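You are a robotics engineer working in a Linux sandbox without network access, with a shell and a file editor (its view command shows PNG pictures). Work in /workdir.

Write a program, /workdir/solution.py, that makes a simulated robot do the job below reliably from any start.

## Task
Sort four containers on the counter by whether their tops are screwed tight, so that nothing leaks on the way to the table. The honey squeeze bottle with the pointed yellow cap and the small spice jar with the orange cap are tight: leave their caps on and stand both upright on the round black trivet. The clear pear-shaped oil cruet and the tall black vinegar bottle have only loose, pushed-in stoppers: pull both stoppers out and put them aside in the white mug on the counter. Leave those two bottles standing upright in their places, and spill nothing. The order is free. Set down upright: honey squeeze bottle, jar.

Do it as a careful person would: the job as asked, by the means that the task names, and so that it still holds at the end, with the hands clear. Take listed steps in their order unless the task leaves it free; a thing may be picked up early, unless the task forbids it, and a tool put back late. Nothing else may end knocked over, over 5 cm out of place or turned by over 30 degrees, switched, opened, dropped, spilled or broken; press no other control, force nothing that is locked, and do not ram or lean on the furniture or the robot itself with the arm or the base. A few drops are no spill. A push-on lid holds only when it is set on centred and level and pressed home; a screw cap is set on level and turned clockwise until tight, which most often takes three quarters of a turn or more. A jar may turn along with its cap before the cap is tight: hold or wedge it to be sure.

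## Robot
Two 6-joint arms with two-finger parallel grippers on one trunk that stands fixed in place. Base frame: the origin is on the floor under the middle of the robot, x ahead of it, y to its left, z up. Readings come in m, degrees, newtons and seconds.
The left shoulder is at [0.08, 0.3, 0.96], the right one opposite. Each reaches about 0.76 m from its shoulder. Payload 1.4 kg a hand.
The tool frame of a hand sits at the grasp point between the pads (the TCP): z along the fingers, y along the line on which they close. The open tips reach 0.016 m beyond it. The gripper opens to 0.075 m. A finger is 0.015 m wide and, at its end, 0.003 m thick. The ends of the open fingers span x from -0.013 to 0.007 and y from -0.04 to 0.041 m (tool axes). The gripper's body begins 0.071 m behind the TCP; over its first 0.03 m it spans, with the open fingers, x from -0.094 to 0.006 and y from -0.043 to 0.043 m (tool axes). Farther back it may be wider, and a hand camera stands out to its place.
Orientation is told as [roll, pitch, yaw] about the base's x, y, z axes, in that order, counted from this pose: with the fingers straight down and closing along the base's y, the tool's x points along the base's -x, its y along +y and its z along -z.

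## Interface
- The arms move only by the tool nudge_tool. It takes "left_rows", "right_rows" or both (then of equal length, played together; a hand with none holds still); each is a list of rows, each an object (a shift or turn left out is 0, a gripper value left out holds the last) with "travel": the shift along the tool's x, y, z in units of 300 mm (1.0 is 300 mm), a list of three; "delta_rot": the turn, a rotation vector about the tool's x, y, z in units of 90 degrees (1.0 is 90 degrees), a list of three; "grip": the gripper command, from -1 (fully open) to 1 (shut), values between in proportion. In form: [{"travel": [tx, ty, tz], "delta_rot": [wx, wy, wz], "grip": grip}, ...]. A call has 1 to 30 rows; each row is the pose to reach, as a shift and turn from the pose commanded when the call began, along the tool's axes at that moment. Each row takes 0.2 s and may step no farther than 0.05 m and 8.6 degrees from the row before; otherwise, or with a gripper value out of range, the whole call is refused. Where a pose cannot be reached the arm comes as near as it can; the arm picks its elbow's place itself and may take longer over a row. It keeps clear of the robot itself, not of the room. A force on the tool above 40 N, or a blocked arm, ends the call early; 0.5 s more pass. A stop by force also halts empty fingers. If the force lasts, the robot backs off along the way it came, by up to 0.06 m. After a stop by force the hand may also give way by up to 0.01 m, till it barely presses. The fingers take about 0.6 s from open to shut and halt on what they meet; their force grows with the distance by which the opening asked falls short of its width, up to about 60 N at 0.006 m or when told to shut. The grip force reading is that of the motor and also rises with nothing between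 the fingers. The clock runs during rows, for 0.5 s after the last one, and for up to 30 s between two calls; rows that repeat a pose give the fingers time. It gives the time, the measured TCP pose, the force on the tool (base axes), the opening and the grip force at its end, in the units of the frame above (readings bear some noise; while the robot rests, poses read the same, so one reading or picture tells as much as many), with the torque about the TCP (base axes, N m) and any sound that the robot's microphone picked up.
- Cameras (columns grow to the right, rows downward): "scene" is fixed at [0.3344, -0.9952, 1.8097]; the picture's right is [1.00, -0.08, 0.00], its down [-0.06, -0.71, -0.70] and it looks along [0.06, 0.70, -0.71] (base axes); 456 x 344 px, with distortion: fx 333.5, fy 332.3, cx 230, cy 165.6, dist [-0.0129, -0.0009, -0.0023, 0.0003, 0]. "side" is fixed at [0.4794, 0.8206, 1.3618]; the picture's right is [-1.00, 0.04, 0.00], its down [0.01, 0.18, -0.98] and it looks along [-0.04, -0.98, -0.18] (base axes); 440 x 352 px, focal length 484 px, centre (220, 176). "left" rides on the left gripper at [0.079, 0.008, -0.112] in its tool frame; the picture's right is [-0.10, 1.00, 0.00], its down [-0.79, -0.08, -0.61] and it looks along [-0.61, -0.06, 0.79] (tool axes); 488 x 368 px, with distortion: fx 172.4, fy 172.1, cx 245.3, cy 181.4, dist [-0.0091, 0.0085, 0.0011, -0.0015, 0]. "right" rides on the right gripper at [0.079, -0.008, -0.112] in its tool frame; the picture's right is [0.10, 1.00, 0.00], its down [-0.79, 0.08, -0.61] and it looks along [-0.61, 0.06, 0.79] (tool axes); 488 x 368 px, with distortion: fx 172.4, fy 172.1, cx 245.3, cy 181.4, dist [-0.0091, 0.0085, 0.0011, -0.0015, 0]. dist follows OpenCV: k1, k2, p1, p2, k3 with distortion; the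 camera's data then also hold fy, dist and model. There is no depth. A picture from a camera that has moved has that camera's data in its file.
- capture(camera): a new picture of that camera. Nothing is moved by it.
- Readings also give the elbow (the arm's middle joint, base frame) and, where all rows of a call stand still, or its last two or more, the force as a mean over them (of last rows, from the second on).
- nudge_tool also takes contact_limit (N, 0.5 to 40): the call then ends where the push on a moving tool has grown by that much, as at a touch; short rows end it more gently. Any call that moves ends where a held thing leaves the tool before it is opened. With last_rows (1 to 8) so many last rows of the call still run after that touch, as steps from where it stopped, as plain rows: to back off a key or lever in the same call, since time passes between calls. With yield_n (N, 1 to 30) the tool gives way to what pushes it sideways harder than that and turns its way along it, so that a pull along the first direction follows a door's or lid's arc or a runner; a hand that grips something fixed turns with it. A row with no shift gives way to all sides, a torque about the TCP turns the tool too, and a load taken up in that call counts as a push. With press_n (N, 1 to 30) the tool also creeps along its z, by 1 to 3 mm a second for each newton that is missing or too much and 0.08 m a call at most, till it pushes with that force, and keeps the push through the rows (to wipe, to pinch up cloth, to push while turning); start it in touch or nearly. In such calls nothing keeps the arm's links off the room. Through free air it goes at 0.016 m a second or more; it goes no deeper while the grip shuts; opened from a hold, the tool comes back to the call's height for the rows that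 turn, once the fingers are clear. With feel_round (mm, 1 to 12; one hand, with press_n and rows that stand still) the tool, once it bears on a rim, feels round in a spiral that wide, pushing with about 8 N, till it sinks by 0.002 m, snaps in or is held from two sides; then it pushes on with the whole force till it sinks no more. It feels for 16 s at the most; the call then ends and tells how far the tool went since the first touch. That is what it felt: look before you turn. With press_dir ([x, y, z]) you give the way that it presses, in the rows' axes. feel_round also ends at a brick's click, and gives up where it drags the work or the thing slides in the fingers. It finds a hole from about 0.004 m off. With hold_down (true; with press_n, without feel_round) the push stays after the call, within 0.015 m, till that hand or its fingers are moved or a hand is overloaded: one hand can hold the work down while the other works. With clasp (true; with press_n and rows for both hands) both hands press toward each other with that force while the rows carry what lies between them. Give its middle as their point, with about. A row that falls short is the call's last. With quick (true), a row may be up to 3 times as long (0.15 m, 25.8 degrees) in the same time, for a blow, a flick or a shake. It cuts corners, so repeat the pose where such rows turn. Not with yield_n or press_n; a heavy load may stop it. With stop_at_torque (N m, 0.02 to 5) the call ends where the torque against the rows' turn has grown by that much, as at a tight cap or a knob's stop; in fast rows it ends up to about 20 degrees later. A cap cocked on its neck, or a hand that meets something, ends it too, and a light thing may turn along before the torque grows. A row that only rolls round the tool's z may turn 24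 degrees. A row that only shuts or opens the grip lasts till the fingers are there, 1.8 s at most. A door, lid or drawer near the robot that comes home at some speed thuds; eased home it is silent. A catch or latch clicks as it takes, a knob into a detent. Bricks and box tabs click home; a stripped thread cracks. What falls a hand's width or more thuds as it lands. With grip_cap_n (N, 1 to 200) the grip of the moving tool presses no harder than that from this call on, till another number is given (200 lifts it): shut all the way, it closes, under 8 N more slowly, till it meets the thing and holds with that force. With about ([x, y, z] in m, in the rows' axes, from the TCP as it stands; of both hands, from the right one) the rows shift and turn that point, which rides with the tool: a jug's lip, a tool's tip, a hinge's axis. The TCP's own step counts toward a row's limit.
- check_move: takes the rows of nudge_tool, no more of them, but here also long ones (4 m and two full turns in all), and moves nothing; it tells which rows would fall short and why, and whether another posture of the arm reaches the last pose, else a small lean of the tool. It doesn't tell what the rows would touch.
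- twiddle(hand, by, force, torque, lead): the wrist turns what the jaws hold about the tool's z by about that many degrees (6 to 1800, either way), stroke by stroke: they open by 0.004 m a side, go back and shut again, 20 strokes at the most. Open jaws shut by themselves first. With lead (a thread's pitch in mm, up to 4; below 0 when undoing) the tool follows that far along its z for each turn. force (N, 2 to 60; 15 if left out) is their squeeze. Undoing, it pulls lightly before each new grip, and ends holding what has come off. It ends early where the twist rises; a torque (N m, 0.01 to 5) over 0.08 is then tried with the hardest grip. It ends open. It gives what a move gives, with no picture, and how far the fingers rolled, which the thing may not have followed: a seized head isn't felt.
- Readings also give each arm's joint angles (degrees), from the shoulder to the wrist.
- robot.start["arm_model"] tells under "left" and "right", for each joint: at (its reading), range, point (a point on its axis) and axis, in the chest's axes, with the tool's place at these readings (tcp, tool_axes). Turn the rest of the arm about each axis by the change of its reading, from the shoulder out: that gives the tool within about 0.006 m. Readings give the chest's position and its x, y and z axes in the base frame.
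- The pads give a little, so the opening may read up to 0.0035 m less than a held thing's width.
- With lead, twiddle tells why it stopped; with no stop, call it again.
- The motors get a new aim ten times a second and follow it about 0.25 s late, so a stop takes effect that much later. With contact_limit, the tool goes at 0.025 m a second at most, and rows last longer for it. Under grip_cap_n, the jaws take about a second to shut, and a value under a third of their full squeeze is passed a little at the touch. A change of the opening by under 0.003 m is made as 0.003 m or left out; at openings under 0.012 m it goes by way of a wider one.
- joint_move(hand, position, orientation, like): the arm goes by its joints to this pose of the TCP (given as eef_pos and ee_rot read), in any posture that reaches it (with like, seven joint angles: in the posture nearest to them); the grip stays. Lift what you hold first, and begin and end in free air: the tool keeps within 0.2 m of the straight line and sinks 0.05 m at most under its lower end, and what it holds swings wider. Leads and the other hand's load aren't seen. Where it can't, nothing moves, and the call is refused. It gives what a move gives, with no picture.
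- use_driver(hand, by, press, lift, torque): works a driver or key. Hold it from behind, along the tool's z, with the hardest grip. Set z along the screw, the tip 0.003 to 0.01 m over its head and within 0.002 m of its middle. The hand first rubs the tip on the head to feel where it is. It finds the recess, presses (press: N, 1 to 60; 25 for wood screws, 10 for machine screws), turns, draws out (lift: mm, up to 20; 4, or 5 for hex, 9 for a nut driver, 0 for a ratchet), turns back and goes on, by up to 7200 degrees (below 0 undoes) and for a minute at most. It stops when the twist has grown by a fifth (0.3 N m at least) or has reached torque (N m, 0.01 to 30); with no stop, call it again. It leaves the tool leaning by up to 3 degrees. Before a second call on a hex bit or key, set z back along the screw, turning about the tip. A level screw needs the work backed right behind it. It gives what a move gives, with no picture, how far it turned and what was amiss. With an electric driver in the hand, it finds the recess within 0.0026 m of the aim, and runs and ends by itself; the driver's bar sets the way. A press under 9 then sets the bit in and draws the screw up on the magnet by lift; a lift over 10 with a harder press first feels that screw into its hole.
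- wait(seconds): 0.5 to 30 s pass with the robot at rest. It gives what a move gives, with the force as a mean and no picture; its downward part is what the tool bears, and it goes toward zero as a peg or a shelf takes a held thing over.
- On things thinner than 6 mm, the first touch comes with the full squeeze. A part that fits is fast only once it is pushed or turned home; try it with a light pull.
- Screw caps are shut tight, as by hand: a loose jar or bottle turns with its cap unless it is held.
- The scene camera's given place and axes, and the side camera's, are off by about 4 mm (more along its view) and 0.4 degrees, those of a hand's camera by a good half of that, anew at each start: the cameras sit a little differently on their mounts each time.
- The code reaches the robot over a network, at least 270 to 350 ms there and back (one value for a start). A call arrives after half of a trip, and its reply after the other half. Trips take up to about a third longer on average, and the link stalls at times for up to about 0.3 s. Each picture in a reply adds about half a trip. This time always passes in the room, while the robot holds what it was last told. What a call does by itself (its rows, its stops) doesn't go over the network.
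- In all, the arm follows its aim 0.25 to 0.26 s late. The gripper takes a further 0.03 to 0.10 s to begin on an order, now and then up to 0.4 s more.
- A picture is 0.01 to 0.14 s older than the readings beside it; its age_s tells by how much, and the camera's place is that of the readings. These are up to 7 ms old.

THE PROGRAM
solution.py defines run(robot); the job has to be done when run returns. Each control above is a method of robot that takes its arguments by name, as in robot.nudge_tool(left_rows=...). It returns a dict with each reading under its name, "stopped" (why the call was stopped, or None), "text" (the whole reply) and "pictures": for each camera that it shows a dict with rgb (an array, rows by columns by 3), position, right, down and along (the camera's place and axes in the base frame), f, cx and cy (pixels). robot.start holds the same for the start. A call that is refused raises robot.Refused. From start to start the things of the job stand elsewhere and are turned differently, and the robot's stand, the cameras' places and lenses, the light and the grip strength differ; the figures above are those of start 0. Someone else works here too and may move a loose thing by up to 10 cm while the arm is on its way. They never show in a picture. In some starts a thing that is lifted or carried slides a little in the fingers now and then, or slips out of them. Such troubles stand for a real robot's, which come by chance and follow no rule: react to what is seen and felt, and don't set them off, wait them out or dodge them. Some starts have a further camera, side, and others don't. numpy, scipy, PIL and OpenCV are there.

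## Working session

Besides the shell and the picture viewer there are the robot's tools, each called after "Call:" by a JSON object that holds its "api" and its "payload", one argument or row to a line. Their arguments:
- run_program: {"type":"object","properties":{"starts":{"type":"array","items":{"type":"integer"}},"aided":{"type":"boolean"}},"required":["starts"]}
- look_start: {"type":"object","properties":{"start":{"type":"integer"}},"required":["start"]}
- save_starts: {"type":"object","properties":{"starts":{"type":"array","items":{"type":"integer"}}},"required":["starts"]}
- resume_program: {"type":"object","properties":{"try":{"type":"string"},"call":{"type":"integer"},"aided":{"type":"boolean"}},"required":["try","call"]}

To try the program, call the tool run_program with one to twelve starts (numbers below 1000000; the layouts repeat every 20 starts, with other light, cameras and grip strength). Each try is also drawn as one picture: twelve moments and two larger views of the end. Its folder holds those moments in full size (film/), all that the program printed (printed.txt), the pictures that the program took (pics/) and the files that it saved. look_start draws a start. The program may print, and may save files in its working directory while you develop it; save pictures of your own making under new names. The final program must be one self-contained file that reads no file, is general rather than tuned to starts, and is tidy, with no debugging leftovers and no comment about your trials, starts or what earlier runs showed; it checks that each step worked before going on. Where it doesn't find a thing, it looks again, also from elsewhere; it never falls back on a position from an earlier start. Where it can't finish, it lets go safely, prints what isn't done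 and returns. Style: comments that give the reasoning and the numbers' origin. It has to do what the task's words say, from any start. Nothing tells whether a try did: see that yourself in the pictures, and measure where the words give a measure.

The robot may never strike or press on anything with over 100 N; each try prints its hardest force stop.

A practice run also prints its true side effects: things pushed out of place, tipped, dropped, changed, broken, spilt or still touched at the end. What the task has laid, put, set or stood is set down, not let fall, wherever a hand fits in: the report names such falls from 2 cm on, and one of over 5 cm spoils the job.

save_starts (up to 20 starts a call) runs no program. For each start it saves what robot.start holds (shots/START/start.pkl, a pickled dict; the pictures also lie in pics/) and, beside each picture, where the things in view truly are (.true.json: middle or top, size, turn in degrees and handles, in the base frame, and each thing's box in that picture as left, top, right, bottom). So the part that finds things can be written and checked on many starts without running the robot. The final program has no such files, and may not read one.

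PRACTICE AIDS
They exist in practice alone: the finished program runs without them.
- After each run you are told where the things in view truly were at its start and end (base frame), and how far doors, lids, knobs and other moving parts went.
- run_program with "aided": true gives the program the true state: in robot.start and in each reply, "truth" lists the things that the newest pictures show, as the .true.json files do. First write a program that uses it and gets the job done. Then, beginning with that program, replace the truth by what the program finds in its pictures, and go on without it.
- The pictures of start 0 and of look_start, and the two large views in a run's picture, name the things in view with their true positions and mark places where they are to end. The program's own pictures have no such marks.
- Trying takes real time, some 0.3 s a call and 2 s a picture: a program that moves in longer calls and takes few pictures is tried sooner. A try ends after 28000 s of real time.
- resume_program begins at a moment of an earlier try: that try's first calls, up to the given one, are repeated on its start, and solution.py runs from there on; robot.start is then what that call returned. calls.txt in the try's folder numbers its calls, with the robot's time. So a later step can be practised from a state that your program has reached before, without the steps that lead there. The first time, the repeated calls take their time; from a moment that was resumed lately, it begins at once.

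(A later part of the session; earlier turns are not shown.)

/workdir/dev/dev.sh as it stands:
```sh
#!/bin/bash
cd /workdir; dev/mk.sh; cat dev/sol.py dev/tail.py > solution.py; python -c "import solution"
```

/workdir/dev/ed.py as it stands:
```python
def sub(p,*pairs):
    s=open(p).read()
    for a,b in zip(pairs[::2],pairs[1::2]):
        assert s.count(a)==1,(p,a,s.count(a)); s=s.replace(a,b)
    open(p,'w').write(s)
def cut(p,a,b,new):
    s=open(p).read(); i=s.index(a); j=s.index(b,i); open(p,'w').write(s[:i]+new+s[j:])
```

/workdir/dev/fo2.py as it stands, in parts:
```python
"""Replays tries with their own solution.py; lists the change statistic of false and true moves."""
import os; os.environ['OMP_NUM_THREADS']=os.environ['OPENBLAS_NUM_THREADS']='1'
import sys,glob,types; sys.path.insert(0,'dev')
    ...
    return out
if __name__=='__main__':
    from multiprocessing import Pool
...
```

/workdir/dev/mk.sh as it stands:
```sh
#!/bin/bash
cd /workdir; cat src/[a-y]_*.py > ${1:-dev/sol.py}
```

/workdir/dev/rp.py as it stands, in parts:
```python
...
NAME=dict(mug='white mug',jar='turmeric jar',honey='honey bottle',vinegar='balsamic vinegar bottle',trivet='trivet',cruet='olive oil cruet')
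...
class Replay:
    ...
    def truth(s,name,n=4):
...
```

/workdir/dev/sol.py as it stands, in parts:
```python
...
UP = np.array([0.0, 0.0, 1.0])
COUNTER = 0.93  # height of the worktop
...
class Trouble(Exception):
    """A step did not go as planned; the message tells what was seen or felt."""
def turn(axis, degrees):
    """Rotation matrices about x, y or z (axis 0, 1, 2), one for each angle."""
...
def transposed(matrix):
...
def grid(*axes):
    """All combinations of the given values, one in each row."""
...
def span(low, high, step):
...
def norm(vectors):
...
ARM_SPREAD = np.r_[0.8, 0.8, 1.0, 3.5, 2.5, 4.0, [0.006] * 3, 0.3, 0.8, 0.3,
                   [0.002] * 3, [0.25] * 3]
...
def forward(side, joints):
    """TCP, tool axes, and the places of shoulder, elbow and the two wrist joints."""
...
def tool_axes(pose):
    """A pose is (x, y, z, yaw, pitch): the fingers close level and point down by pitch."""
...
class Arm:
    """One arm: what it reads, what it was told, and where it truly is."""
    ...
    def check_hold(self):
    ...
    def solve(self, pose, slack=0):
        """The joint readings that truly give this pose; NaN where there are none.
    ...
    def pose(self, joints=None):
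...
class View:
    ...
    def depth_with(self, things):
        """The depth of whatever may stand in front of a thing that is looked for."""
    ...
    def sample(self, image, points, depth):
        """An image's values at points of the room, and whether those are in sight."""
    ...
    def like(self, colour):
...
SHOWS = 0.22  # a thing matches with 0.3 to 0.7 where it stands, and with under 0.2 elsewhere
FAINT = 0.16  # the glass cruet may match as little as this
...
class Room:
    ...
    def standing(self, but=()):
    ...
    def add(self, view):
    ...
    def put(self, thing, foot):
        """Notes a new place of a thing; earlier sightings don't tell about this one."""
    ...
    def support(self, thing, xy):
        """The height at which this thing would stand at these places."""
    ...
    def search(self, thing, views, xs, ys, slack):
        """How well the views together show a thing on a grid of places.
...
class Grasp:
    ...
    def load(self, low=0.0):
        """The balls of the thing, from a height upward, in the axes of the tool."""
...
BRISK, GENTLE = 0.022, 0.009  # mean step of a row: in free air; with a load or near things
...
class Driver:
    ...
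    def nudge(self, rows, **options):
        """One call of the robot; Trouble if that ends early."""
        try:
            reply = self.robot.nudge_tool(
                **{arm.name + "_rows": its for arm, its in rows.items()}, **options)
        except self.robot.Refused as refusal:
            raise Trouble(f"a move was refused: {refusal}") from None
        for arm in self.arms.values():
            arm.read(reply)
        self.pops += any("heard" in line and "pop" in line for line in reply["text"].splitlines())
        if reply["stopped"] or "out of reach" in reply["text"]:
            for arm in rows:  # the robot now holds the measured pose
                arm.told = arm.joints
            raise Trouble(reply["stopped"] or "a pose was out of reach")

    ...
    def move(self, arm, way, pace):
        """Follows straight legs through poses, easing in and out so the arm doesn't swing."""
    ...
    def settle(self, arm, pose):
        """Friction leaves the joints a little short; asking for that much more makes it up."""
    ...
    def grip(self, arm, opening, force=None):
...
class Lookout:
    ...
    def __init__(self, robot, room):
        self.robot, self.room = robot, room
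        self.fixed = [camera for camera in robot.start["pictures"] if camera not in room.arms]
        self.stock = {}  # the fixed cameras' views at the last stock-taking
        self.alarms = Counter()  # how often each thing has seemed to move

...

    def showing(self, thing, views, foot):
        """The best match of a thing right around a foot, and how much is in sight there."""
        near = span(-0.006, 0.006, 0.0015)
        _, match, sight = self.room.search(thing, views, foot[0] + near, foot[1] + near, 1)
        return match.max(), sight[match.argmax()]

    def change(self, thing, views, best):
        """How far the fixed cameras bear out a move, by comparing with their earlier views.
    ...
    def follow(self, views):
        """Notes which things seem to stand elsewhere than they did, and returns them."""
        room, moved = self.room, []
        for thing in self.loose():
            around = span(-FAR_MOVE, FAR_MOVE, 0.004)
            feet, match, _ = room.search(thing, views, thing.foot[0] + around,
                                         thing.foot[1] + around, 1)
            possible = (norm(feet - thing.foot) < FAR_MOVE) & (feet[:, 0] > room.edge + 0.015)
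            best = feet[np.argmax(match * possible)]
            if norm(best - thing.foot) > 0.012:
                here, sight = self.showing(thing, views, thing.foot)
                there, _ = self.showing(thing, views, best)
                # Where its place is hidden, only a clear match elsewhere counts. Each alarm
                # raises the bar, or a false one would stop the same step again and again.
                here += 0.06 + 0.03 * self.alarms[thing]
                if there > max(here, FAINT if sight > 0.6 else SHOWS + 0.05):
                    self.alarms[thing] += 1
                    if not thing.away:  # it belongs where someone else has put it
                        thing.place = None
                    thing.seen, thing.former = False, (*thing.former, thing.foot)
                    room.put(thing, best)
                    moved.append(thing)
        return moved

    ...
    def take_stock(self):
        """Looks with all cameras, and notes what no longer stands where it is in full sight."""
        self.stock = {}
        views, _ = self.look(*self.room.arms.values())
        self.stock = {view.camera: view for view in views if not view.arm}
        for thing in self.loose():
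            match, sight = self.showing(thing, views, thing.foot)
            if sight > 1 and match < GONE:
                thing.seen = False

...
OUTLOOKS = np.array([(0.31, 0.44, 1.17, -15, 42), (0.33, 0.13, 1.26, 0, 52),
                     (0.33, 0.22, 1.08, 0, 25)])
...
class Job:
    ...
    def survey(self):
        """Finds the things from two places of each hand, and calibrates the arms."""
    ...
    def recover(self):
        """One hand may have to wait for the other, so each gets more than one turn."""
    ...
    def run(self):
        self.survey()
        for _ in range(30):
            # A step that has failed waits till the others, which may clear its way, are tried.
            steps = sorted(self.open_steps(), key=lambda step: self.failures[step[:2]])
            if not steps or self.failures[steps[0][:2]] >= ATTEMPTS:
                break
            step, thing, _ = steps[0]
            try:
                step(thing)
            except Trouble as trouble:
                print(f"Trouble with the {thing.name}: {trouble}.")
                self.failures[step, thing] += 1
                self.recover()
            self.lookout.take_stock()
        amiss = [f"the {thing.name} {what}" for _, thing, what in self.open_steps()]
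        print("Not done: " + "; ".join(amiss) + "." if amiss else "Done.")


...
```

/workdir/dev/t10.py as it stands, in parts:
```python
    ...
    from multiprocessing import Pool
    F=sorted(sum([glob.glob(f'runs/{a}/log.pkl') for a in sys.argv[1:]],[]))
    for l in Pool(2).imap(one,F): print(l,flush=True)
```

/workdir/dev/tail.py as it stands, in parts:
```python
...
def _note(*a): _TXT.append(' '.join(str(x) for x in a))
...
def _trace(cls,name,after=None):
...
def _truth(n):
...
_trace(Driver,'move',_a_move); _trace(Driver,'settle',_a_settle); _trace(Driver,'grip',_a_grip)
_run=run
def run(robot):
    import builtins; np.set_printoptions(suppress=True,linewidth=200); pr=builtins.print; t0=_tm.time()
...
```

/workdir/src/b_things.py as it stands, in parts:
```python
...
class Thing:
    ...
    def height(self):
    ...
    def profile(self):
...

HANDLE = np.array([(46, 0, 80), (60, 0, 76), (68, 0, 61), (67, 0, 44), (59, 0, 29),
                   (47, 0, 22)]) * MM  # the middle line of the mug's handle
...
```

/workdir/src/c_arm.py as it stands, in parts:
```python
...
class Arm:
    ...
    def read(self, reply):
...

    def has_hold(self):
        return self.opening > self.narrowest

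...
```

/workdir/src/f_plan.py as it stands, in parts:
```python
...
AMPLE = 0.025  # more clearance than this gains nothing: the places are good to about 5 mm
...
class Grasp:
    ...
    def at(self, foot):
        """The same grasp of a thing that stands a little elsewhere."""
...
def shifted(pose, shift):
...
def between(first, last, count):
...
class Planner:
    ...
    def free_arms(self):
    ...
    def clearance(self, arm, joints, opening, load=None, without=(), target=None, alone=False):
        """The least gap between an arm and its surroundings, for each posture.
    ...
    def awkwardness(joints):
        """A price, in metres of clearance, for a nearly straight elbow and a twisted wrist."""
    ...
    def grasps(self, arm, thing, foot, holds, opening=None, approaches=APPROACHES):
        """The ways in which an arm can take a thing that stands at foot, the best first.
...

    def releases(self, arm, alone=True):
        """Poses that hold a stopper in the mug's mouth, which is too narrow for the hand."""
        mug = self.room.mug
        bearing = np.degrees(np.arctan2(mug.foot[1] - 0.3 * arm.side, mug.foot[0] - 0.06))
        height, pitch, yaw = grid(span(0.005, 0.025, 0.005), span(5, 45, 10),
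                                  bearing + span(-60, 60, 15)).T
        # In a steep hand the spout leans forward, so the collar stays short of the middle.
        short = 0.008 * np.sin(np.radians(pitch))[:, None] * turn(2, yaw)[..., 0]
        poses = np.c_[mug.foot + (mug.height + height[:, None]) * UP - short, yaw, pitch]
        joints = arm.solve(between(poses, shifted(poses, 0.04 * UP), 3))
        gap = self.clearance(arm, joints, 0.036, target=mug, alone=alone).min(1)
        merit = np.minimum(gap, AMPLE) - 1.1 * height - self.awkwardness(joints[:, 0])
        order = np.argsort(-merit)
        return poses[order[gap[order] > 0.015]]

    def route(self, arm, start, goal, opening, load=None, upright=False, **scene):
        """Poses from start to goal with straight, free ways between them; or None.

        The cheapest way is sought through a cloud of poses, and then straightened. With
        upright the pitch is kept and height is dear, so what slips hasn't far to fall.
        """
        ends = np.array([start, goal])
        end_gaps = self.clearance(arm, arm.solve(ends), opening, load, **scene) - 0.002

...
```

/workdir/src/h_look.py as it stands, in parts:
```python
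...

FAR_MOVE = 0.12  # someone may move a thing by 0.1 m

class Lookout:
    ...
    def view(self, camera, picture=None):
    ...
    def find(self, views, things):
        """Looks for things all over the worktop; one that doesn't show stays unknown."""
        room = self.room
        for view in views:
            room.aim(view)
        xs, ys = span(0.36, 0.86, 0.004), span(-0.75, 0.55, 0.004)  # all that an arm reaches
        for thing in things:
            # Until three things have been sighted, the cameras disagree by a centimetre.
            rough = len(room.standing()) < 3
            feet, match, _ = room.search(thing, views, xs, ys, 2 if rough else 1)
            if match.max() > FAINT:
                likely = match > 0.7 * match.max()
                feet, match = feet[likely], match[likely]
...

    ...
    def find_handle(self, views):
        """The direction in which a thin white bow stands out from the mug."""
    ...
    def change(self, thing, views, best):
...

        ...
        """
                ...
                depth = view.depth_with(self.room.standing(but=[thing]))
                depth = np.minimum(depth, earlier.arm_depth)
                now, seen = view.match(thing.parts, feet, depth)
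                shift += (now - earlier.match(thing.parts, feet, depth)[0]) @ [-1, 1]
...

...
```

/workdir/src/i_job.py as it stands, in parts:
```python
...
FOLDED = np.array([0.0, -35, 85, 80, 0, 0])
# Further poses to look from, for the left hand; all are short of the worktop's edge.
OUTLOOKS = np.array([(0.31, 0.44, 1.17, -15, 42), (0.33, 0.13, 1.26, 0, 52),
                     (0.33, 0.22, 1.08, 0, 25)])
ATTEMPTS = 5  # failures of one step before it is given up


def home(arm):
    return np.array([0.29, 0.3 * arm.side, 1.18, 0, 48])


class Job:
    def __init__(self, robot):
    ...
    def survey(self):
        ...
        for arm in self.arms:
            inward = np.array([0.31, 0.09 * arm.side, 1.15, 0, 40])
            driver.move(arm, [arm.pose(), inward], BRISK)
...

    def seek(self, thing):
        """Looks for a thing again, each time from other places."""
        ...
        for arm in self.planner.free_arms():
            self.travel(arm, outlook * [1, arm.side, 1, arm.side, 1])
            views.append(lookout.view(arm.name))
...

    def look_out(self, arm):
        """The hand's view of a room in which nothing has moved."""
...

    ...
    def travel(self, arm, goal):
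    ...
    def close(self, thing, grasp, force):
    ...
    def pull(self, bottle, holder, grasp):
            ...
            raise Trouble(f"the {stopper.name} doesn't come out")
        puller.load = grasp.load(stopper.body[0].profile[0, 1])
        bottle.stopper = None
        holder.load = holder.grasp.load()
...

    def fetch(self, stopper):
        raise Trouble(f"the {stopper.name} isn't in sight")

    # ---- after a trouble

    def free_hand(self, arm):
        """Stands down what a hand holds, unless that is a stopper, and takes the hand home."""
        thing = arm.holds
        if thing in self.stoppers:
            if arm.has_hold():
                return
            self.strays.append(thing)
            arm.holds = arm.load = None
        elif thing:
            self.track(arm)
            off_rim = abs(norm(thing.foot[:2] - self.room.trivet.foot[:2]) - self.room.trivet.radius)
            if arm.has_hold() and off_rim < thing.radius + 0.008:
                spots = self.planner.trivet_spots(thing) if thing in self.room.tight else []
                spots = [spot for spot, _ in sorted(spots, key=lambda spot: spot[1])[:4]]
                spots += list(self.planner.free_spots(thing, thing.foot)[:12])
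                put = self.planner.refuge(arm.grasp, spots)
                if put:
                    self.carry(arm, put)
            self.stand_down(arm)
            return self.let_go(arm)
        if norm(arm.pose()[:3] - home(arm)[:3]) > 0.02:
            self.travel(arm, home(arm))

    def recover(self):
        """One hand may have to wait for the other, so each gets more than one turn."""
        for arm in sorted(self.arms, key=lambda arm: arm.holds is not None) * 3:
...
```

View /tmp/m.png

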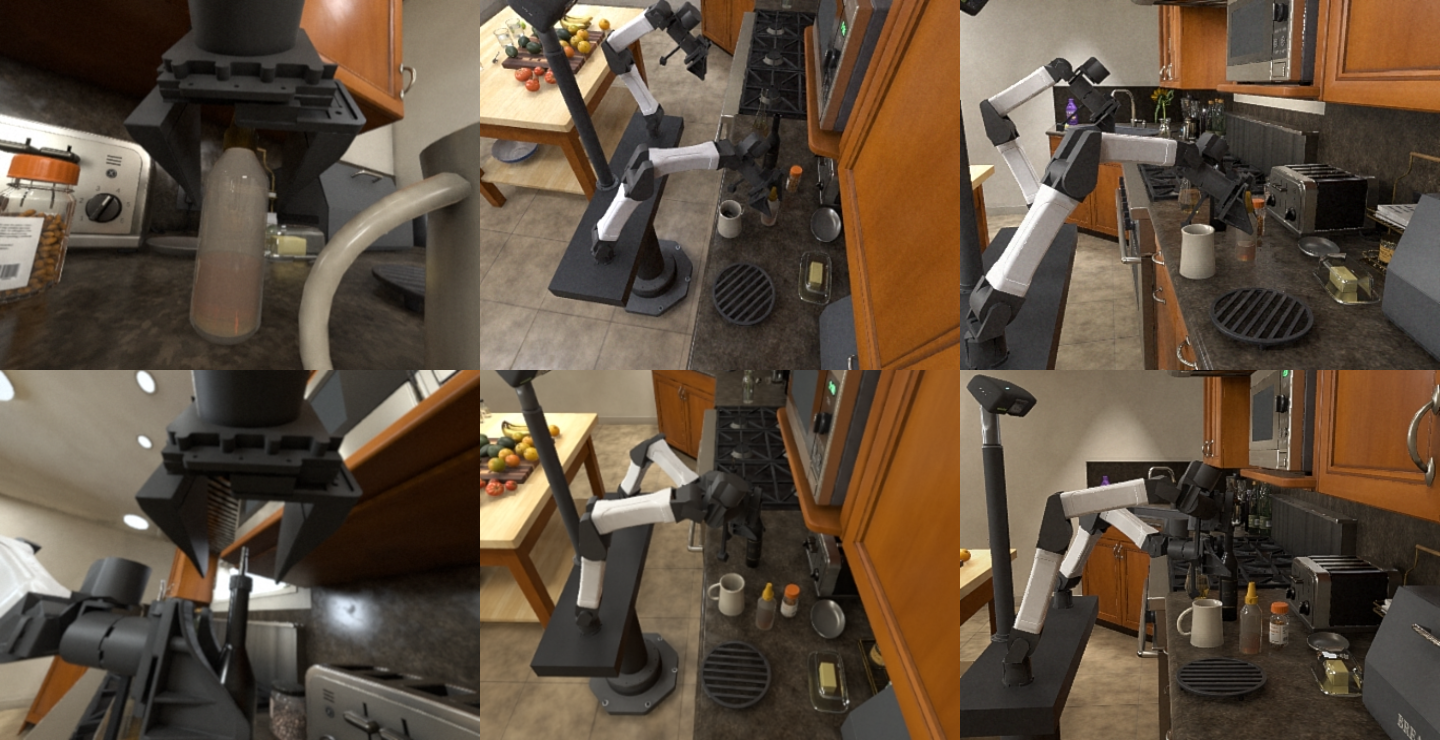

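```bash
cd /workdir && python - <<'E'
import sys; sys.path.insert(0,'dev')
from ed import *
sub('src/h_look.py','''                depth = np.minimum(depth, earlier.arm_depth)
''','''                arms = cv2.erode(np.minimum(view.arm_depth, earlier.arm_depth), np.ones((11, 11)))
                depth[arms < 5] = 0  # an arm beside or behind a thing changes its look, too
''')
E
dev/mk.sh; cat > dev/fo2p.py <<'E'
import pickle,numpy as np
np.set_printoptions(precision=2,suppress=True,linewidth=150)
R=pickle.load(open('/workdir/dev/fo2.pkl','rb'))
for kind in 'FT':
  for n in sorted({r[3] for r in R}):
    A=np.array([r[4:] for r in R if r[0]==kind and r[3]==n])
    if len(A):
        ok=A[:,5]>0.4
        print(kind,n,len(A),'blind',(~ok).sum(),'shift pct',np.percentile(A[ok,4],[0,5,50,95,99,100]))
print('false, would alarm or nearly')
for r in R:
    if r[0]=='F' and r[6]>r[4]+0.035: print(r[1:4],np.array(r[4:]))
print('true, weak')
for r in R:
    if r[0]=='T' and (r[6]<r[4]+0.08 or r[8]<0.08): print(r[1:4],np.array(r[4:]))
E
python dev/fo2.py 019_start27 019_start30 019_start32 019_start34 018_start26 018_start12 | grep END; python dev/fo2p.py
```

```text
F honey bottle 136 blind 0 shift pct [-0.04 -0.02 -0.    0.01  0.02  0.03]
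F mug 148 blind 5 shift pct [-0.09 -0.03  0.    0.03  0.06  0.16]
F oil cruet 121 blind 15 shift pct [-0.05 -0.01  0.    0.03  0.06  0.06]
F spice jar 134 blind 4 shift pct [-0.04 -0.02 -0.    0.02  0.05  0.07]
F trivet 148 blind 0 shift pct [-0.02 -0.01  0.    0.01  0.02  0.02]
F vinegar bottle 129 blind 4 shift pct [-0.09 -0.02 -0.    0.01  0.01  0.02]
T honey bottle 6 blind 0 shift pct [0.34 0.37 0.47 0.51 0.52 0.52]
T oil cruet 3 blind 0 shift pct [0.05 0.07 0.2  0.27 0.28 0.28]
T spice jar 8 blind 0 shift pct [-0.01  0.01  0.39  0.52  0.52  0.52]
false, would alarm or nearly
['018_start26', 18, 'spice jar'] [0.41 1.6  0.48 1.51 0.01 2.11 0.01]
['018_start26', 57, 'spice jar'] [ 0.38  1.4   0.42  1.34 -0.    1.94  0.01]
['018_start26', 72, 'oil cruet'] [0.19 1.46 0.25 1.43 0.06 0.59 0.01]
['019_start27', 32, 'oil cruet'] [0.07 1.11 0.13 1.16 0.03 0.57 0.04]
['019_start27', 42, 'oil cruet'] [0.09 0.38 0.16 0.63 0.04 0.06 0.08]
['019_start27', 132, 'oil cruet'] [ 0.12  1.1   0.21  1.05 -0.    1.71  0.09]
['019_start27', 198, 'oil cruet'] [0.13 1.12 0.21 1.05 0.02 1.68 0.05]
['019_start30', 31, 'oil cruet'] [0.13 0.73 0.24 0.73 0.06 0.54 0.1 ]
['019_start32', 36, 'spice jar'] [0.33 0.6  0.4  0.69 0.06 1.29 0.02]
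['019_start34', 65, 'mug'] [0.12 0.93 0.19 0.93 0.   1.78 0.07]
['019_start34', 112, 'mug'] [ 0.24  1.38  0.28  0.89 -0.04  0.58  0.03]
['019_start34', 148, 'mug'] [ 0.17  1.    0.22  1.   -0.    1.96  0.04]
['019_start34', 153, 'mug'] [ 0.17  1.04  0.23  1.   -0.    2.    0.03]
['019_start34', 192, 'mug'] [0.18 1.04 0.22 1.   0.   2.   0.03]
['019_start34', 200, 'mug'] [ 0.17  1.04  0.23  1.   -0.01  1.96  0.04]
true, weak
['018_start26', 170, 'spice jar'] [0.07 1.49 0.21 1.14 0.05 0.46 0.08]
['019_start30', 38, 'oil cruet'] [0.16 1.   0.15 1.44 0.05 0.98 0.12]
['019_start32', 44, 'spice jar'] [ 0.44  1.34  0.38  1.34 -0.01  1.34  0.02]
```

```bash
cd /workdir && python - <<'E'
import sys; sys.path.insert(0,'dev')
from ed import *
cut('src/h_look.py','            if norm(best - thing.foot) > 0.012:','        return moved','''            if norm(best - thing.foot) < 0.012:
                continue
            here, there = (self.showing(thing, views, foot)[0] for foot in (thing.foot, best))
            shift, sight = self.change(thing, views, best)
            # A move shifts the match by 0.2 or more, the arms' shadows by less than 0.08. Each
            # alarm raises the bar, or a false one would stop the same step again and again.
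            borne_out = shift > 0.08 if sight > 0.5 else there > SHOWS + 0.05
            if borne_out and there > max(here + 0.06 + 0.03 * self.alarms[thing], FAINT):
                self.alarms[thing] += 1
                if not thing.away:  # it belongs where someone else has put it
                    thing.place = None
                thing.seen, thing.former = False, (*thing.former, thing.foot)
                room.put(thing, best)
                moved.append(thing)
''')
sub('src/h_look.py','''        self.stock = {}
        views, _''','''        views, _''')
sub('src/i_job.py','''        for _ in range(30):
''','''        for _ in range(30):
            self.lookout.take_stock()
''','''                self.recover()
            self.lookout.take_stock()
''','''                self.recover()
''')
E
dev/mk.sh; cat > /tmp/a.py <<'E'
import sys; sys.path.insert(0,'/workdir/dev')
from sol import *
np.set_printoptions(precision=1,suppress=True,linewidth=150)
rng=np.random.default_rng(0)
def ok(p):
    n=0
    for i in range(200):
        a=Arm('left',1); a.error=rng.normal(size=18)*ARM_SPREAD
        n+=not np.isnan(a.solve(np.array(p,float))).any()
    return n/200,Arm('left',1).solve(np.array(p,float),slack=40)
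for p in [*OUTLOOKS,(0.29,0.3,1.18,0,48),(0.31,0.09,1.15,0,40),(0.31,0.44,1.17,-15,35),(0.33,0.15,1.26,-10,42),(0.33,0.15,1.24,-20,45),(0.33,0.22,1.08,0,25)]: print(p,*ok(p))
E
python /tmp/a.py
```

```text
[  0.3   0.4   1.2 -15.   42. ] 0.315 [ 46.   -5.3  70.8  86.2 -40.5  50.3]
[ 0.3  0.1  1.3  0.  52. ] 0.0 [nan nan nan nan nan nan]
[ 0.3  0.2  1.1  0.  25. ] 1.0 [-30.1 -40.1 129.3  29.1  27.1 -13.8]
(0.29, 0.3, 1.18, 0, 48) 0.945 [  0.  -20.8  78.6  80.2   0.    0. ]
(0.31, 0.09, 1.15, 0, 40) 1.0 [-54.3  -4.5  77.7  72.   38.5 -41.8]
(0.31, 0.44, 1.17, -15, 35) 0.9 [ 49.8  -9.7  78.5  79.8 -47.8  50.6]
(0.33, 0.15, 1.26, -10, 42) 0.0 [nan nan nan nan nan nan]
(0.33, 0.15, 1.24, -20, 45) 0.065 [-32.5   5.9  37.5  92.2   8.8  -8.9]
(0.33, 0.22, 1.08, 0, 25) 1.0 [-30.1 -40.1 129.3  29.1  27.1 -13.8]
```

```bash
cd /workdir && sed -i '$d' /tmp/a.py && cat >> /tmp/a.py <<'E'
for p in [(0.29,0.3,1.18,0,42),(0.29,0.3,1.17,0,44),(0.29,0.3,1.16,0,46),(0.28,0.3,1.16,0,46),(0.31,0.42,1.14,0,38),(0.31,0.45,1.15,5,38),(0.32,0.2,1.22,-15,33),(0.32,0.18,1.21,-20,35)]:
    a=Arm('left',1); q=a.solve(np.array(p,float),slack=40); t,ax,_=forward(1,q); c=t+ax@[0.079,0,-0.112]
    print(p,*ok(p),'cam',c*100,'nearest',round(c[0]+(c[2]-0.93)/np.tan(np.radians(p[4]-37.6+46.8)),3))
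a=Arm('left',1)
for q in ([0,-20.8,78.6,80.2,0,0],[0,-35,85,80,0,0]):
    t,ax,_=forward(1,q); c=t+ax@[0.079,0,-0.112]; p=a.pose(np.array(q,float)); print(p*[100,100,100,1,1],c*100,round(c[0]+(c[2]-0.93)/np.tan(np.radians(p[4]-37.6+46.8)),3))
E
python /tmp/a.py
```

```text
(0.29, 0.3, 1.18, 0, 42) 1.0 [  0.  -26.6  85.6  73.    0.    0. ] cam [ 15.4  30.  119.6] nearest 0.368
(0.29, 0.3, 1.17, 0, 44) 1.0 [  0.  -26.3  87.1  73.2   0.    0. ] cam [ 15.5  30.  119.1] nearest 0.35
(0.29, 0.3, 1.16, 0, 46) 1.0 [  0.  -25.9  88.5  73.4   0.    0. ] cam [ 15.5  30.  118.6] nearest 0.333
(0.28, 0.3, 1.16, 0, 46) 1.0 [  0.  -27.6  89.1  74.4   0.    0. ] cam [ 14.5  30.  118.6] nearest 0.323
(0.31, 0.42, 1.14, 0, 38) 1.0 [ 39.4 -22.6  96.4  61.5 -30.   26.8] cam [ 17.3  42.  114.7] nearest 0.374
(0.31, 0.45, 1.15, 5, 38) 1.0 [ 43.9 -18.9  91.7  62.3 -29.7  26.4] cam [ 17.4  43.8 115.7] nearest 0.384
(0.32, 0.2, 1.22, -15, 33) 1.0 [-25.3 -20.7  78.5  65.6   8.6  -5.6] cam [ 18.8  23.5 121.5] nearest 0.502
(0.32, 0.18, 1.21, -20, 35) 1.0 [-27.8 -19.1  79.   65.3   6.4  -4.5] cam [ 19.1  22.7 121. ] nearest 0.479
[ 29.  30. 118.   0.  48.] [ 15.6  30.  121. ] 0.337
[ 23.4  30.  119.1   0.   40. ] [  9.7  30.  120.3] 0.333
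```

```bash
cd /workdir && python - <<'E'
import sys; sys.path.insert(0,'dev')
from ed import *
cut('src/i_job.py','# Further poses to look from','ATTEMPTS =','''# Poses of the left hand that are short of the worktop's edge and well within its joints'
# ranges: where it rests, and where it looks from. Those of the right hand are mirrored.
HOME = (0.29, 0.30, 1.16, 0, 46)
OUTLOOKS = ((0.31, 0.09, 1.15, 0, 40), (0.31, 0.45, 1.15, 5, 38), (0.31, 0.20, 1.22, -15, 33))
''')
cut('src/i_job.py','def home(arm):','class Job','')
s=open('src/i_job.py').read()
s=s.replace('home(arm)','arm.own(HOME)').replace('np.array([0.31, 0.09 * arm.side, 1.15, 0, 40])','arm.own(OUTLOOKS[0])').replace('outlook * [1, arm.side, 1, arm.side, 1]','arm.own(outlook)')
open('src/i_job.py','w').write(s)
sub('src/c_arm.py','''    def has_hold(self):''','''    def own(self, pose):
        """A pose of the left hand, mirrored if this is the right one."""
        return np.multiply(pose, [1, self.side, 1, self.side, 1])

    def has_hold(self):''')
E
dev/dev.sh; python dev/v.py /tmp/m.png 1.5 2 runs/016_start19/pics/20[4-7]_*.png
```

```text
(no output)
```

View /tmp/m.png

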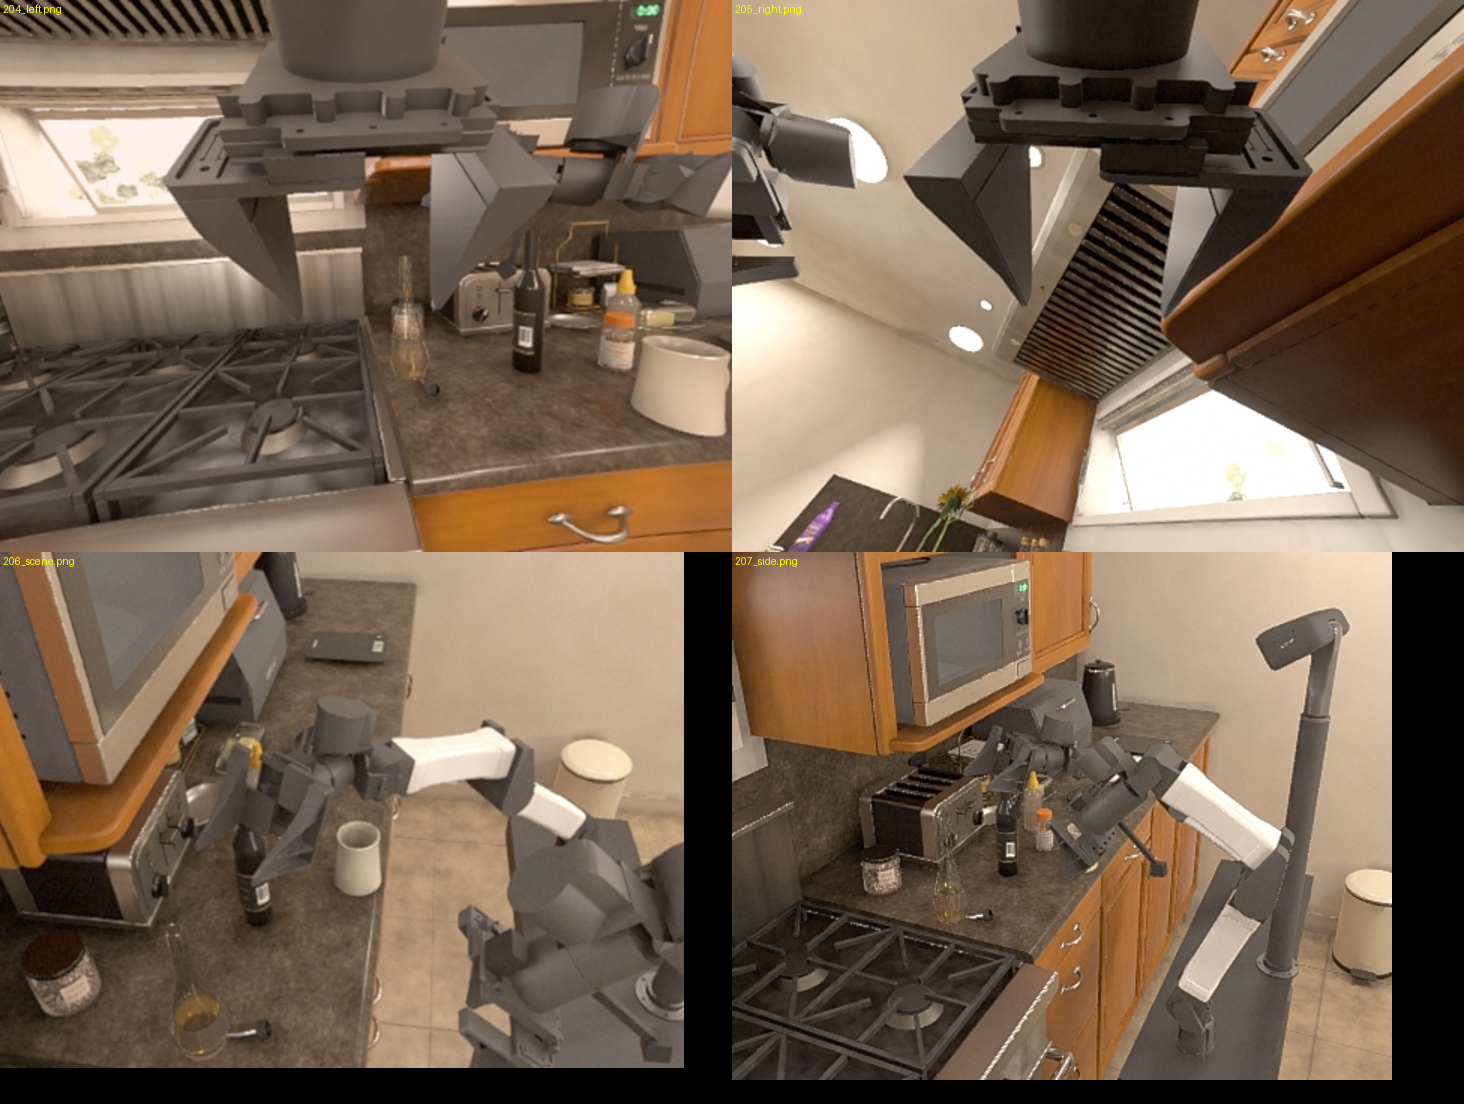

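```bash
cd /workdir && python - <<'E'
import sys; sys.path.insert(0,'dev')
from ed import *
sub('src/h_look.py','''    def showing(self''','''    def find_fallen(self, views, xs, ys):
        """A stopper that lies on the worktop: a dark dot, from which a bright spout points.

        Returns the place under its collar and the direction of the spout; or None.
        """
        places, headings = grid(xs, ys, [COUNTER]), span(0, 350, 10)
        ring = turn(2, span(0, 315, 45))[..., 0]
        depths = [view.depth_with(self.room.standing()) for view in views]

        def mean(image, points):  # over all views, and over the last axis but one
            sums = 0
            for view, depth in zip(views, depths):
                values, seen = view.sample(image(view), points, depth)
                sums += np.array([(values * seen).mean(1), seen.mean(1)])
            return sums[0] / (sums[1] + 0.5)

        dot = (mean(lambda view: view.like("slate"), places[:, None] + 0.005 * ring + 0.013 * UP)
               - mean(lambda view: view.like("slate"), places[:, None] + 0.045 * ring))
        foot = np.average(places, 0, np.exp((dot - dot.max()) / 0.03) * (norm(places - places[dot.argmax()]) < 0.015))
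        self.dot = dot.max()
        spout = np.linspace([0.018, 0, 0.010], [0.046, 0, 0.004], 8)
        bright = [mean(lambda view: view.colour[..., 0] - view.worktop[0],
                       foot + (spout + [0, off, 0]) @ transposed(turn(2, headings)))
                  for off in (-0.010, 0, 0.010)]
        ridge = bright[1] - np.maximum(bright[0], bright[2])
        self.ridge = ridge
        return foot, headings[np.argmax(np.roll(ridge, 1) + 2 * ridge + np.roll(ridge, -1))]

    def showing(self''')
E
dev/mk.sh; cat > dev/t11.py <<'E'
"""find_fallen on the last full look of logged tries."""
import os; os.environ['OMP_NUM_THREADS']=os.environ['OPENBLAS_NUM_THREADS']='1'
import sys,glob; sys.path.insert(0,'dev')
from rp import *
import sol as S
from sol import *
def one(f):
    R=Replay(f); j=S.Job(R); room=j.room; L=R.L
    for a in j.arms: a.solve=(lambda s: lambda pose,slack=0: s(pose,30))(a.solve)
    j.driver.move=lambda arm,way,pace: j.driver.nudge({})
    j.survey()
    i=max(i for i in range(3,len(L)) if [l[1].get('camera') for l in L[i-3:i+1]]==['left','right','scene','side'])
    for a in j.arms: a.read([l for l in L[:i] if l[0]=='nudge_tool'][-1][2])
    V=[j.lookout.view(c,p) for l in L[i-3:i+1] for c,p in l[2]['pictures'].items()]; R.i=i
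    for n,th in room.things.items():
        t=R.truth(NAME[n])
        if t and norm(np.array(t['centre'][:2])-th.foot[:2])>0.025: room.put(th,np.r_[t['centre'][:2],room.support(th,np.array(t['centre'][:2]))])
    room.sight(V,room.standing(),0.008); out=f[5:16]
    for W in (V,V[:3]):
        r=j.lookout.find_fallen(W,room.edge+span(0.01,0.30,0.004),span(-0.65,0.5,0.004))
        out+=f' | {j.lookout.dot:.2f} {r[0][:2]-[room.edge,0]} h{r[1]} {j.lookout.ridge.max():.2f}'
    return out+f' edge {room.edge:.3f}'
if __name__=='__main__':
    from multiprocessing import Pool
    F=sorted(sum([glob.glob(f'runs/{a}/log.pkl') for a in sys.argv[1:]],[]))
    for l in Pool(2).imap(one,F): print(l,flush=True)
E
python dev/t11.py '016_start1[59]' '019*' '018*'; python - <<'E'
import pickle
L=pickle.load(open('/workdir/runs/016_start15/log.pkl','rb'))
print([t for k,kw,r in L[-4:] for t in r.get('truth',[]) if 'stopper' in t['name']][:3])
E
```

```text
016_start15 | 0.41 [0.014 0.401] h60.0 0.17 | 0.42 [0.098 0.404] h330.0 0.07 edge 0.460
016_start19 | 0.48 [0.018 0.41 ] h60.0 0.10 | 0.47 [0.014 0.299] h240.0 0.13 edge 0.403
018_start11 | 0.44 [ 0.105 -0.264] h350.0 0.12 | 0.44 [ 0.105 -0.264] h290.0 0.15 edge 0.508
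018_start12 | 0.37 [ 0.168 -0.527] h110.0 0.23 | 0.38 [ 0.167 -0.526] h110.0 0.24 edge 0.406
018_start17 | 0.49 [ 0.115 -0.232] h270.0 0.12 | 0.49 [ 0.118 -0.231] h270.0 0.13 edge 0.511
018_start18 | 0.43 [ 0.109 -0.631] h230.0 0.03 | 0.44 [ 0.111 -0.647] h170.0 0.07 edge 0.454
018_start23 | 0.45 [ 0.182 -0.433] h280.0 0.11 | 0.45 [ 0.156 -0.542] h10.0 0.06 edge 0.358
018_start24 | 0.43 [ 0.196 -0.489] h250.0 0.09 | 0.41 [ 0.217 -0.533] h270.0 0.13 edge 0.355
018_start25 | 0.50 [ 0.149 -0.237] h200.0 0.10 | 0.48 [ 0.148 -0.235] h320.0 0.11 edge 0.358
018_start26 | 0.52 [ 0.134 -0.369] h200.0 0.17 | 0.54 [ 0.135 -0.369] h200.0 0.15 edge 0.406
019_start27 | 0.45 [ 0.158 -0.317] h270.0 0.30 | 0.46 [ 0.157 -0.317] h270.0 0.35 edge 0.403
019_start28 | 0.43 [ 0.086 -0.288] h290.0 0.10 | 0.43 [ 0.104 -0.297] h110.0 0.02 edge 0.457
019_start29 | 0.45 [ 0.088 -0.625] h280.0 0.05 | 0.45 [ 0.088 -0.626] h280.0 0.03 edge 0.446
019_start30 | 0.42 [ 0.169 -0.459] h180.0 0.40 | 0.44 [ 0.169 -0.459] h180.0 0.40 edge 0.406
019_start31 | 0.50 [0.047 0.451] h340.0 0.15 | 0.46 [0.081 0.43 ] h210.0 0.29 edge 0.508
019_start32 | 0.40 [ 0.085 -0.386] h280.0 0.36 | 0.41 [0.124 0.358] h90.0 0.14 edge 0.403
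019_start33 | 0.48 [ 0.152 -0.175] h180.0 0.07 | 0.48 [ 0.268 -0.631] h60.0 0.03 edge 0.457
019_start34 | 0.43 [0.032 0.434] h100.0 0.14 | 0.49 [0.033 0.435] h30.0 0.17 edge 0.388
[{'name': 'olive oil cruet stopper', 'centre': [0.62, 0.138, 1.184], 'size': [0.026, 0.026, 0.061], 'yaw': 110.0, 'tilt': 0, 'foot_top_z': [1.154, 1.215]}, {'name': 'olive oil cruet stopper', 'centre': [0.62, 0.138, 1.184], 'size': [0.026, 0.026, 0.061], 'yaw': 110.0, 'tilt': 0, 'foot_top_z': [1.154, 1.215]}, {'name': 'olive oil cruet stopper', 'centre': [0.62, 0.138, 1.184], 'size': [0.026, 0.026, 0.061], 'yaw': 110.0, 'tilt': 0, 'foot_top_z': [1.154, 1.215]}]
```

```bash
cd /workdir && python - <<'E'
import sys; sys.path.insert(0,'dev')
from ed import *
cut('src/h_look.py','    def find_fallen','    def showing(self','''    def find_fallen(self, views, xs, ys):
        """A stopper on the bare worktop: a dark dot, from which a bright spout points.

        Returns the place under its collar and the direction of the spout; or None.
        """
        room = self.room
        depths = [view.depth_with(room.standing()) for view in views]

        def mean(image, points):  # for each row of points, over all views
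            sums = 0
            for view, depth in zip(views, depths):
                values, seen = view.sample(image(view), points, depth)
                sums += np.array([(values * seen).mean(1), seen.mean(1)])
            return sums[0] / (sums[1] + 0.5)

        places, ring = grid(xs, ys, [COUNTER]), turn(2, span(0, 330, 30))[..., 0]
        on, beside = places[:, None] + 0.005 * ring + LYING * UP, places[:, None] + 0.04 * ring
        dot = mean(lambda view: view.like("slate"), on) - mean(lambda view: view.like("slate"), beside)
        dot *= mean(lambda view: view.like("worktop"), beside)
        dot[norm(places - room.trivet.foot) < room.trivet.radius + 0.012] = 0
        self.dot = dot.max()
        if dot.max() < 0.0:
            return None
        near = norm(places - places[dot.argmax()]) < 0.015
        foot = np.average(places, 0, near * np.exp(10 * dot / dot.max()))
        headings, spout = span(0, 350, 10), np.linspace([0.018, 0, 0.010], [0.046, 0, 0.004], 8)
        left, middle, right = (
            mean(lambda view: view.colour[..., 0],
                 foot + (spout + [0, off, 0]) @ transposed(turn(2, headings)))
            for off in (-0.010, 0, 0.010))
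        self.ridge = ridge = middle - np.maximum(left, right)
        return foot, headings[np.argmax(np.roll(ridge, 1) + 2 * ridge + np.roll(ridge, -1))]

''')
sub('src/b_things.py','''HANDLE = np.array(''','''LYING = 0.013  # the height of the collar's middle when a stopper lies
HANDLE = np.array(''')
sub('src/f_plan.py','''    def releases(self, arm, alone=True):''','''    def pickup(self, stopper, foot, heading):
        """A steep grasp across a lying stopper, the fingertips 4 mm over the worktop; or None."""
        holds, best = grid([0.020], [-0.006], span(45, 85, 10), [0]), None
        for arm in filter(lambda arm: len(self.releases(arm)), self.free_arms()):
            for grasp in self.grasps(arm, stopper, foot, holds, approaches=((0.03, 0.06),)):
                askew = abs((grasp.pose[3] - heading + 90) % 180 - 90)
                grasp.merit -= 0.0003 * askew
                if askew < 35 and (best is None or grasp.merit > best.merit):
                    best = grasp
        return best

    def releases(self, arm, alone=True):''')
cut('src/f_plan.py','        height, pitch, yaw = grid(span(0.005, 0.025','    def route(','''        height, pitch, yaw = grid(span(0.005, 0.045, 0.005), span(5, 45, 10),
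                                  bearing + span(-60, 60, 15)).T
        poses = np.c_[mug.foot + (mug.height + height[:, None]) * UP, yaw, pitch]
        if arm.load is not None:  # the collar gives way to a spout that leans
            poses[:, :2] -= 0.35 * (tool_axes(poses) @ arm.load[:, :3].mean(0))[:, :2]
        joints = arm.solve(between(poses, shifted(poses, 0.04 * UP), 3))
        gap = self.clearance(arm, joints, 0.036, arm.load, target=mug, alone=alone).min(1)
        merit = np.minimum(gap, AMPLE) - 1.1 * height - self.awkwardness(joints[:, 0])
        order = np.argsort(-merit)
        return poses[order[gap[order] > 0.015]]

''')
cut('src/i_job.py','    def seek(self','    def look_out','''    def roam(self, attempt):
        """Views of the whole worktop, at each attempt from other places."""
        views = []
        for arm in self.planner.free_arms():
            for pose in (OUTLOOKS[attempt % len(OUTLOOKS)], HOME):
                self.travel(arm, arm.own(pose))
                views.append(self.lookout.view(arm.name))
        return views + [self.lookout.view(camera) for camera in self.lookout.fixed]

    def seek(self, thing):
        views = self.roam(self.failures[self.seek, thing])
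        self.lookout.find(views, [thing])
        self.lookout.find_handle(views)
        if not thing.seen:
            raise Trouble("no camera shows it")

''')
cut('src/i_job.py','    def fetch(self','    # ---- after a trouble','''    def fetch(self, stopper):
        """Picks up a stopper that has slipped out of the fingers."""
        lookout, driver = self.lookout, self.driver
        fallen = lookout.find_fallen(self.roam(self.failures[self.fetch, stopper]),
                                     self.room.edge + span(0.01, 0.28, 0.004), REACHED_Y)
        if not fallen:
            raise Trouble("no camera shows it on the worktop")
        foot, heading = fallen
        grasp = self.planner.pickup(stopper, foot, heading)
        if not grasp:
            raise Trouble("no hand can grip it where it lies")
        arm, near = grasp.arm, span(-0.016, 0.016, 0.002)
        driver.grip(arm, stopper.loose_opening)
        self.travel(arm, grasp.before)
        fallen = lookout.find_fallen([self.look_out(arm)], foot[0] + near, foot[1] + near)
        if not fallen:
            raise Trouble(f"the {arm.name} hand doesn't see it where it was expected")
        grasp = grasp.at((foot + fallen[0]) / 2)
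        driver.move(arm, [arm.pose(), grasp.pose], GENTLE)
        driver.settle(arm, grasp.pose)
        self.close(stopper, grasp, 30)
        self.strays.remove(stopper)
        along = np.outer([0, 0.02, 0.035, 0.05], turn(2, heading)[:, 0]) + LYING * UP
        arm.load = np.c_[(grasp.foot + along - grasp.pose[:3]) @ tool_axes(grasp.pose),
                         [0.014, 0.004, 0.004, 0.004]]
        arm.narrowest = SPOUT
        driver.move(arm, [grasp.pose, grasp.before], GENTLE)
        arm.check_hold()

''')
sub('src/i_job.py','''        puller.load = grasp.load(stopper.body[0].profile[0, 1])
''','''        puller.load, puller.narrowest = grasp.load(stopper.body[0].profile[0, 1]), SPOUT
''','''ATTEMPTS =''','''SPOUT = 0.003  # fingers that still hold a stopper, if only by its spout, are farther apart
ATTEMPTS =''')
sub('src/h_look.py','''        xs, ys = span(0.36, 0.86, 0.004), span(-0.75, 0.55, 0.004)  # all that an arm reaches
''','','room.search(thing, views, xs, ys, 2 if','room.search(thing, views, REACHED_X, REACHED_Y, 2 if',
'''FAR_MOVE = ''','''REACHED_X, REACHED_Y = span(0.36, 0.86, 0.004), span(-0.75, 0.55, 0.004)  # by some arm
FAR_MOVE = ''')
s=open('dev/tail.py').read()
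s=s.replace("_run=run\n","""_DROP=0
if _DROP:
    _rel=Job.release; _dropped=set(); _rng=np.random.default_rng()
    def _release(s,arm,way,pose):
        if arm.holds in _dropped: return _rel(s,arm,way,pose)
        _dropped.add(arm.holds); k=len(way)-2; p=way[k]+(way[k+1]-way[k])*_rng.uniform(0.2,0.75)
        s.driver.move(arm,list(way[:k+1])+[p],BRISK); s.driver.grip(arm,0.04); s.driver.grip(arm,0,60); arm.check_hold()
    Job.release=_release
    _os=Job.open_steps; Job.open_steps=lambda s:[x for x in _os(s) if x[0]!=s.deliver]
def _a_fallen(s,r,views,*a): _note(f'   fallen[{len(_LOG)-1}]',len(views),round(float(s.dot),3),r and (np.round(r[0],3),r[1],round(float(s.ridge.max()),2)),[(t['centre'],t['yaw'],t['tilt']) for n,t in _truth(9).items() if 'stopper' in n and t['centre'][2]<1.1])
_trace(Lookout,'find_fallen',_a_fallen)
_run=run
""")
open('dev/tail.py','w').write(s)
E
dev/mk.sh; python dev/t11.py '016_start1[9]' '019*' '018*'
```

```text
016_start19 | 0.29 [0.152 0.175] h30.0 0.25 | 0.28 [0.147 0.186] h10.0 0.31 edge 0.403
018_start11 | 0.10 [0.193 0.376] h10.0 0.08 | 0.10 [0.193 0.376] h10.0 0.08 edge 0.508
018_start12 | 0.09 [0.049 0.296] h320.0 0.09 | 0.09 [0.049 0.296] h320.0 0.09 edge 0.406
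018_start17 | 0.09 [0.25  0.437] h160.0 0.20 | 0.09 [0.25  0.437] h160.0 0.20 edge 0.511
018_start18 | 0.14 [ 0.076 -0.625] h280.0 0.35 | 0.15 [ 0.08  -0.625] h290.0 0.02 edge 0.454
018_start23 | 0.08 [0.146 0.054] h180.0 -0.01 | 0.07 [0.294 0.385] h170.0 0.31 edge 0.358
018_start24 | 0.09 [0.187 0.248] h240.0 0.02 | 0.09 [ 0.253 -0.279] h150.0 0.06 edge 0.355
018_start25 | 0.11 [0.274 0.467] h200.0 0.05 | 0.11 [0.274 0.467] h200.0 0.05 edge 0.358
018_start26 | 0.12 [0.141 0.118] h210.0 0.74 | 0.14 [ 0.184 -0.129] h150.0 0.19 edge 0.406
019_start27 | 0.09 [0.244 0.431] h150.0 0.16 | 0.09 [0.244 0.432] h150.0 0.17 edge 0.403
019_start28 | 0.10 [0.038 0.344] h50.0 0.06 | 0.09 [ 0.234 -0.093] h40.0 0.15 edge 0.457
019_start29 | 0.17 [ 0.085 -0.626] h290.0 0.23 | 0.17 [ 0.088 -0.625] h280.0 0.03 edge 0.446
019_start30 | 0.12 [0.053 0.199] h270.0 0.05 | 0.11 [0.054 0.199] h90.0 0.08 edge 0.406
019_start31 | 0.07 [0.084 0.429] h40.0 0.08 | 0.11 [0.234 0.393] h290.0 0.01 edge 0.508
019_start32 | 0.11 [ 0.192 -0.328] h70.0 0.06 | 0.09 [0.068 0.294] h300.0 0.04 edge 0.403
019_start33 | 0.17 [ 0.081 -0.624] h280.0 0.01 | 0.14 [ 0.079 -0.626] h280.0 0.00 edge 0.457
019_start34 | 0.17 [0.269 0.376] h50.0 0.06 | 0.11 [ 0.165 -0.085] h190.0 0.12 edge 0.388
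```

```bash
cd /workdir && sed -i 's/if dot.max() < 0.0:/if dot.max() < 0.18:/' src/h_look.py && sed -i 's/^_DROP=0/_DROP=1/' dev/tail.py && dev/dev.sh
```

```text
(no output)
```

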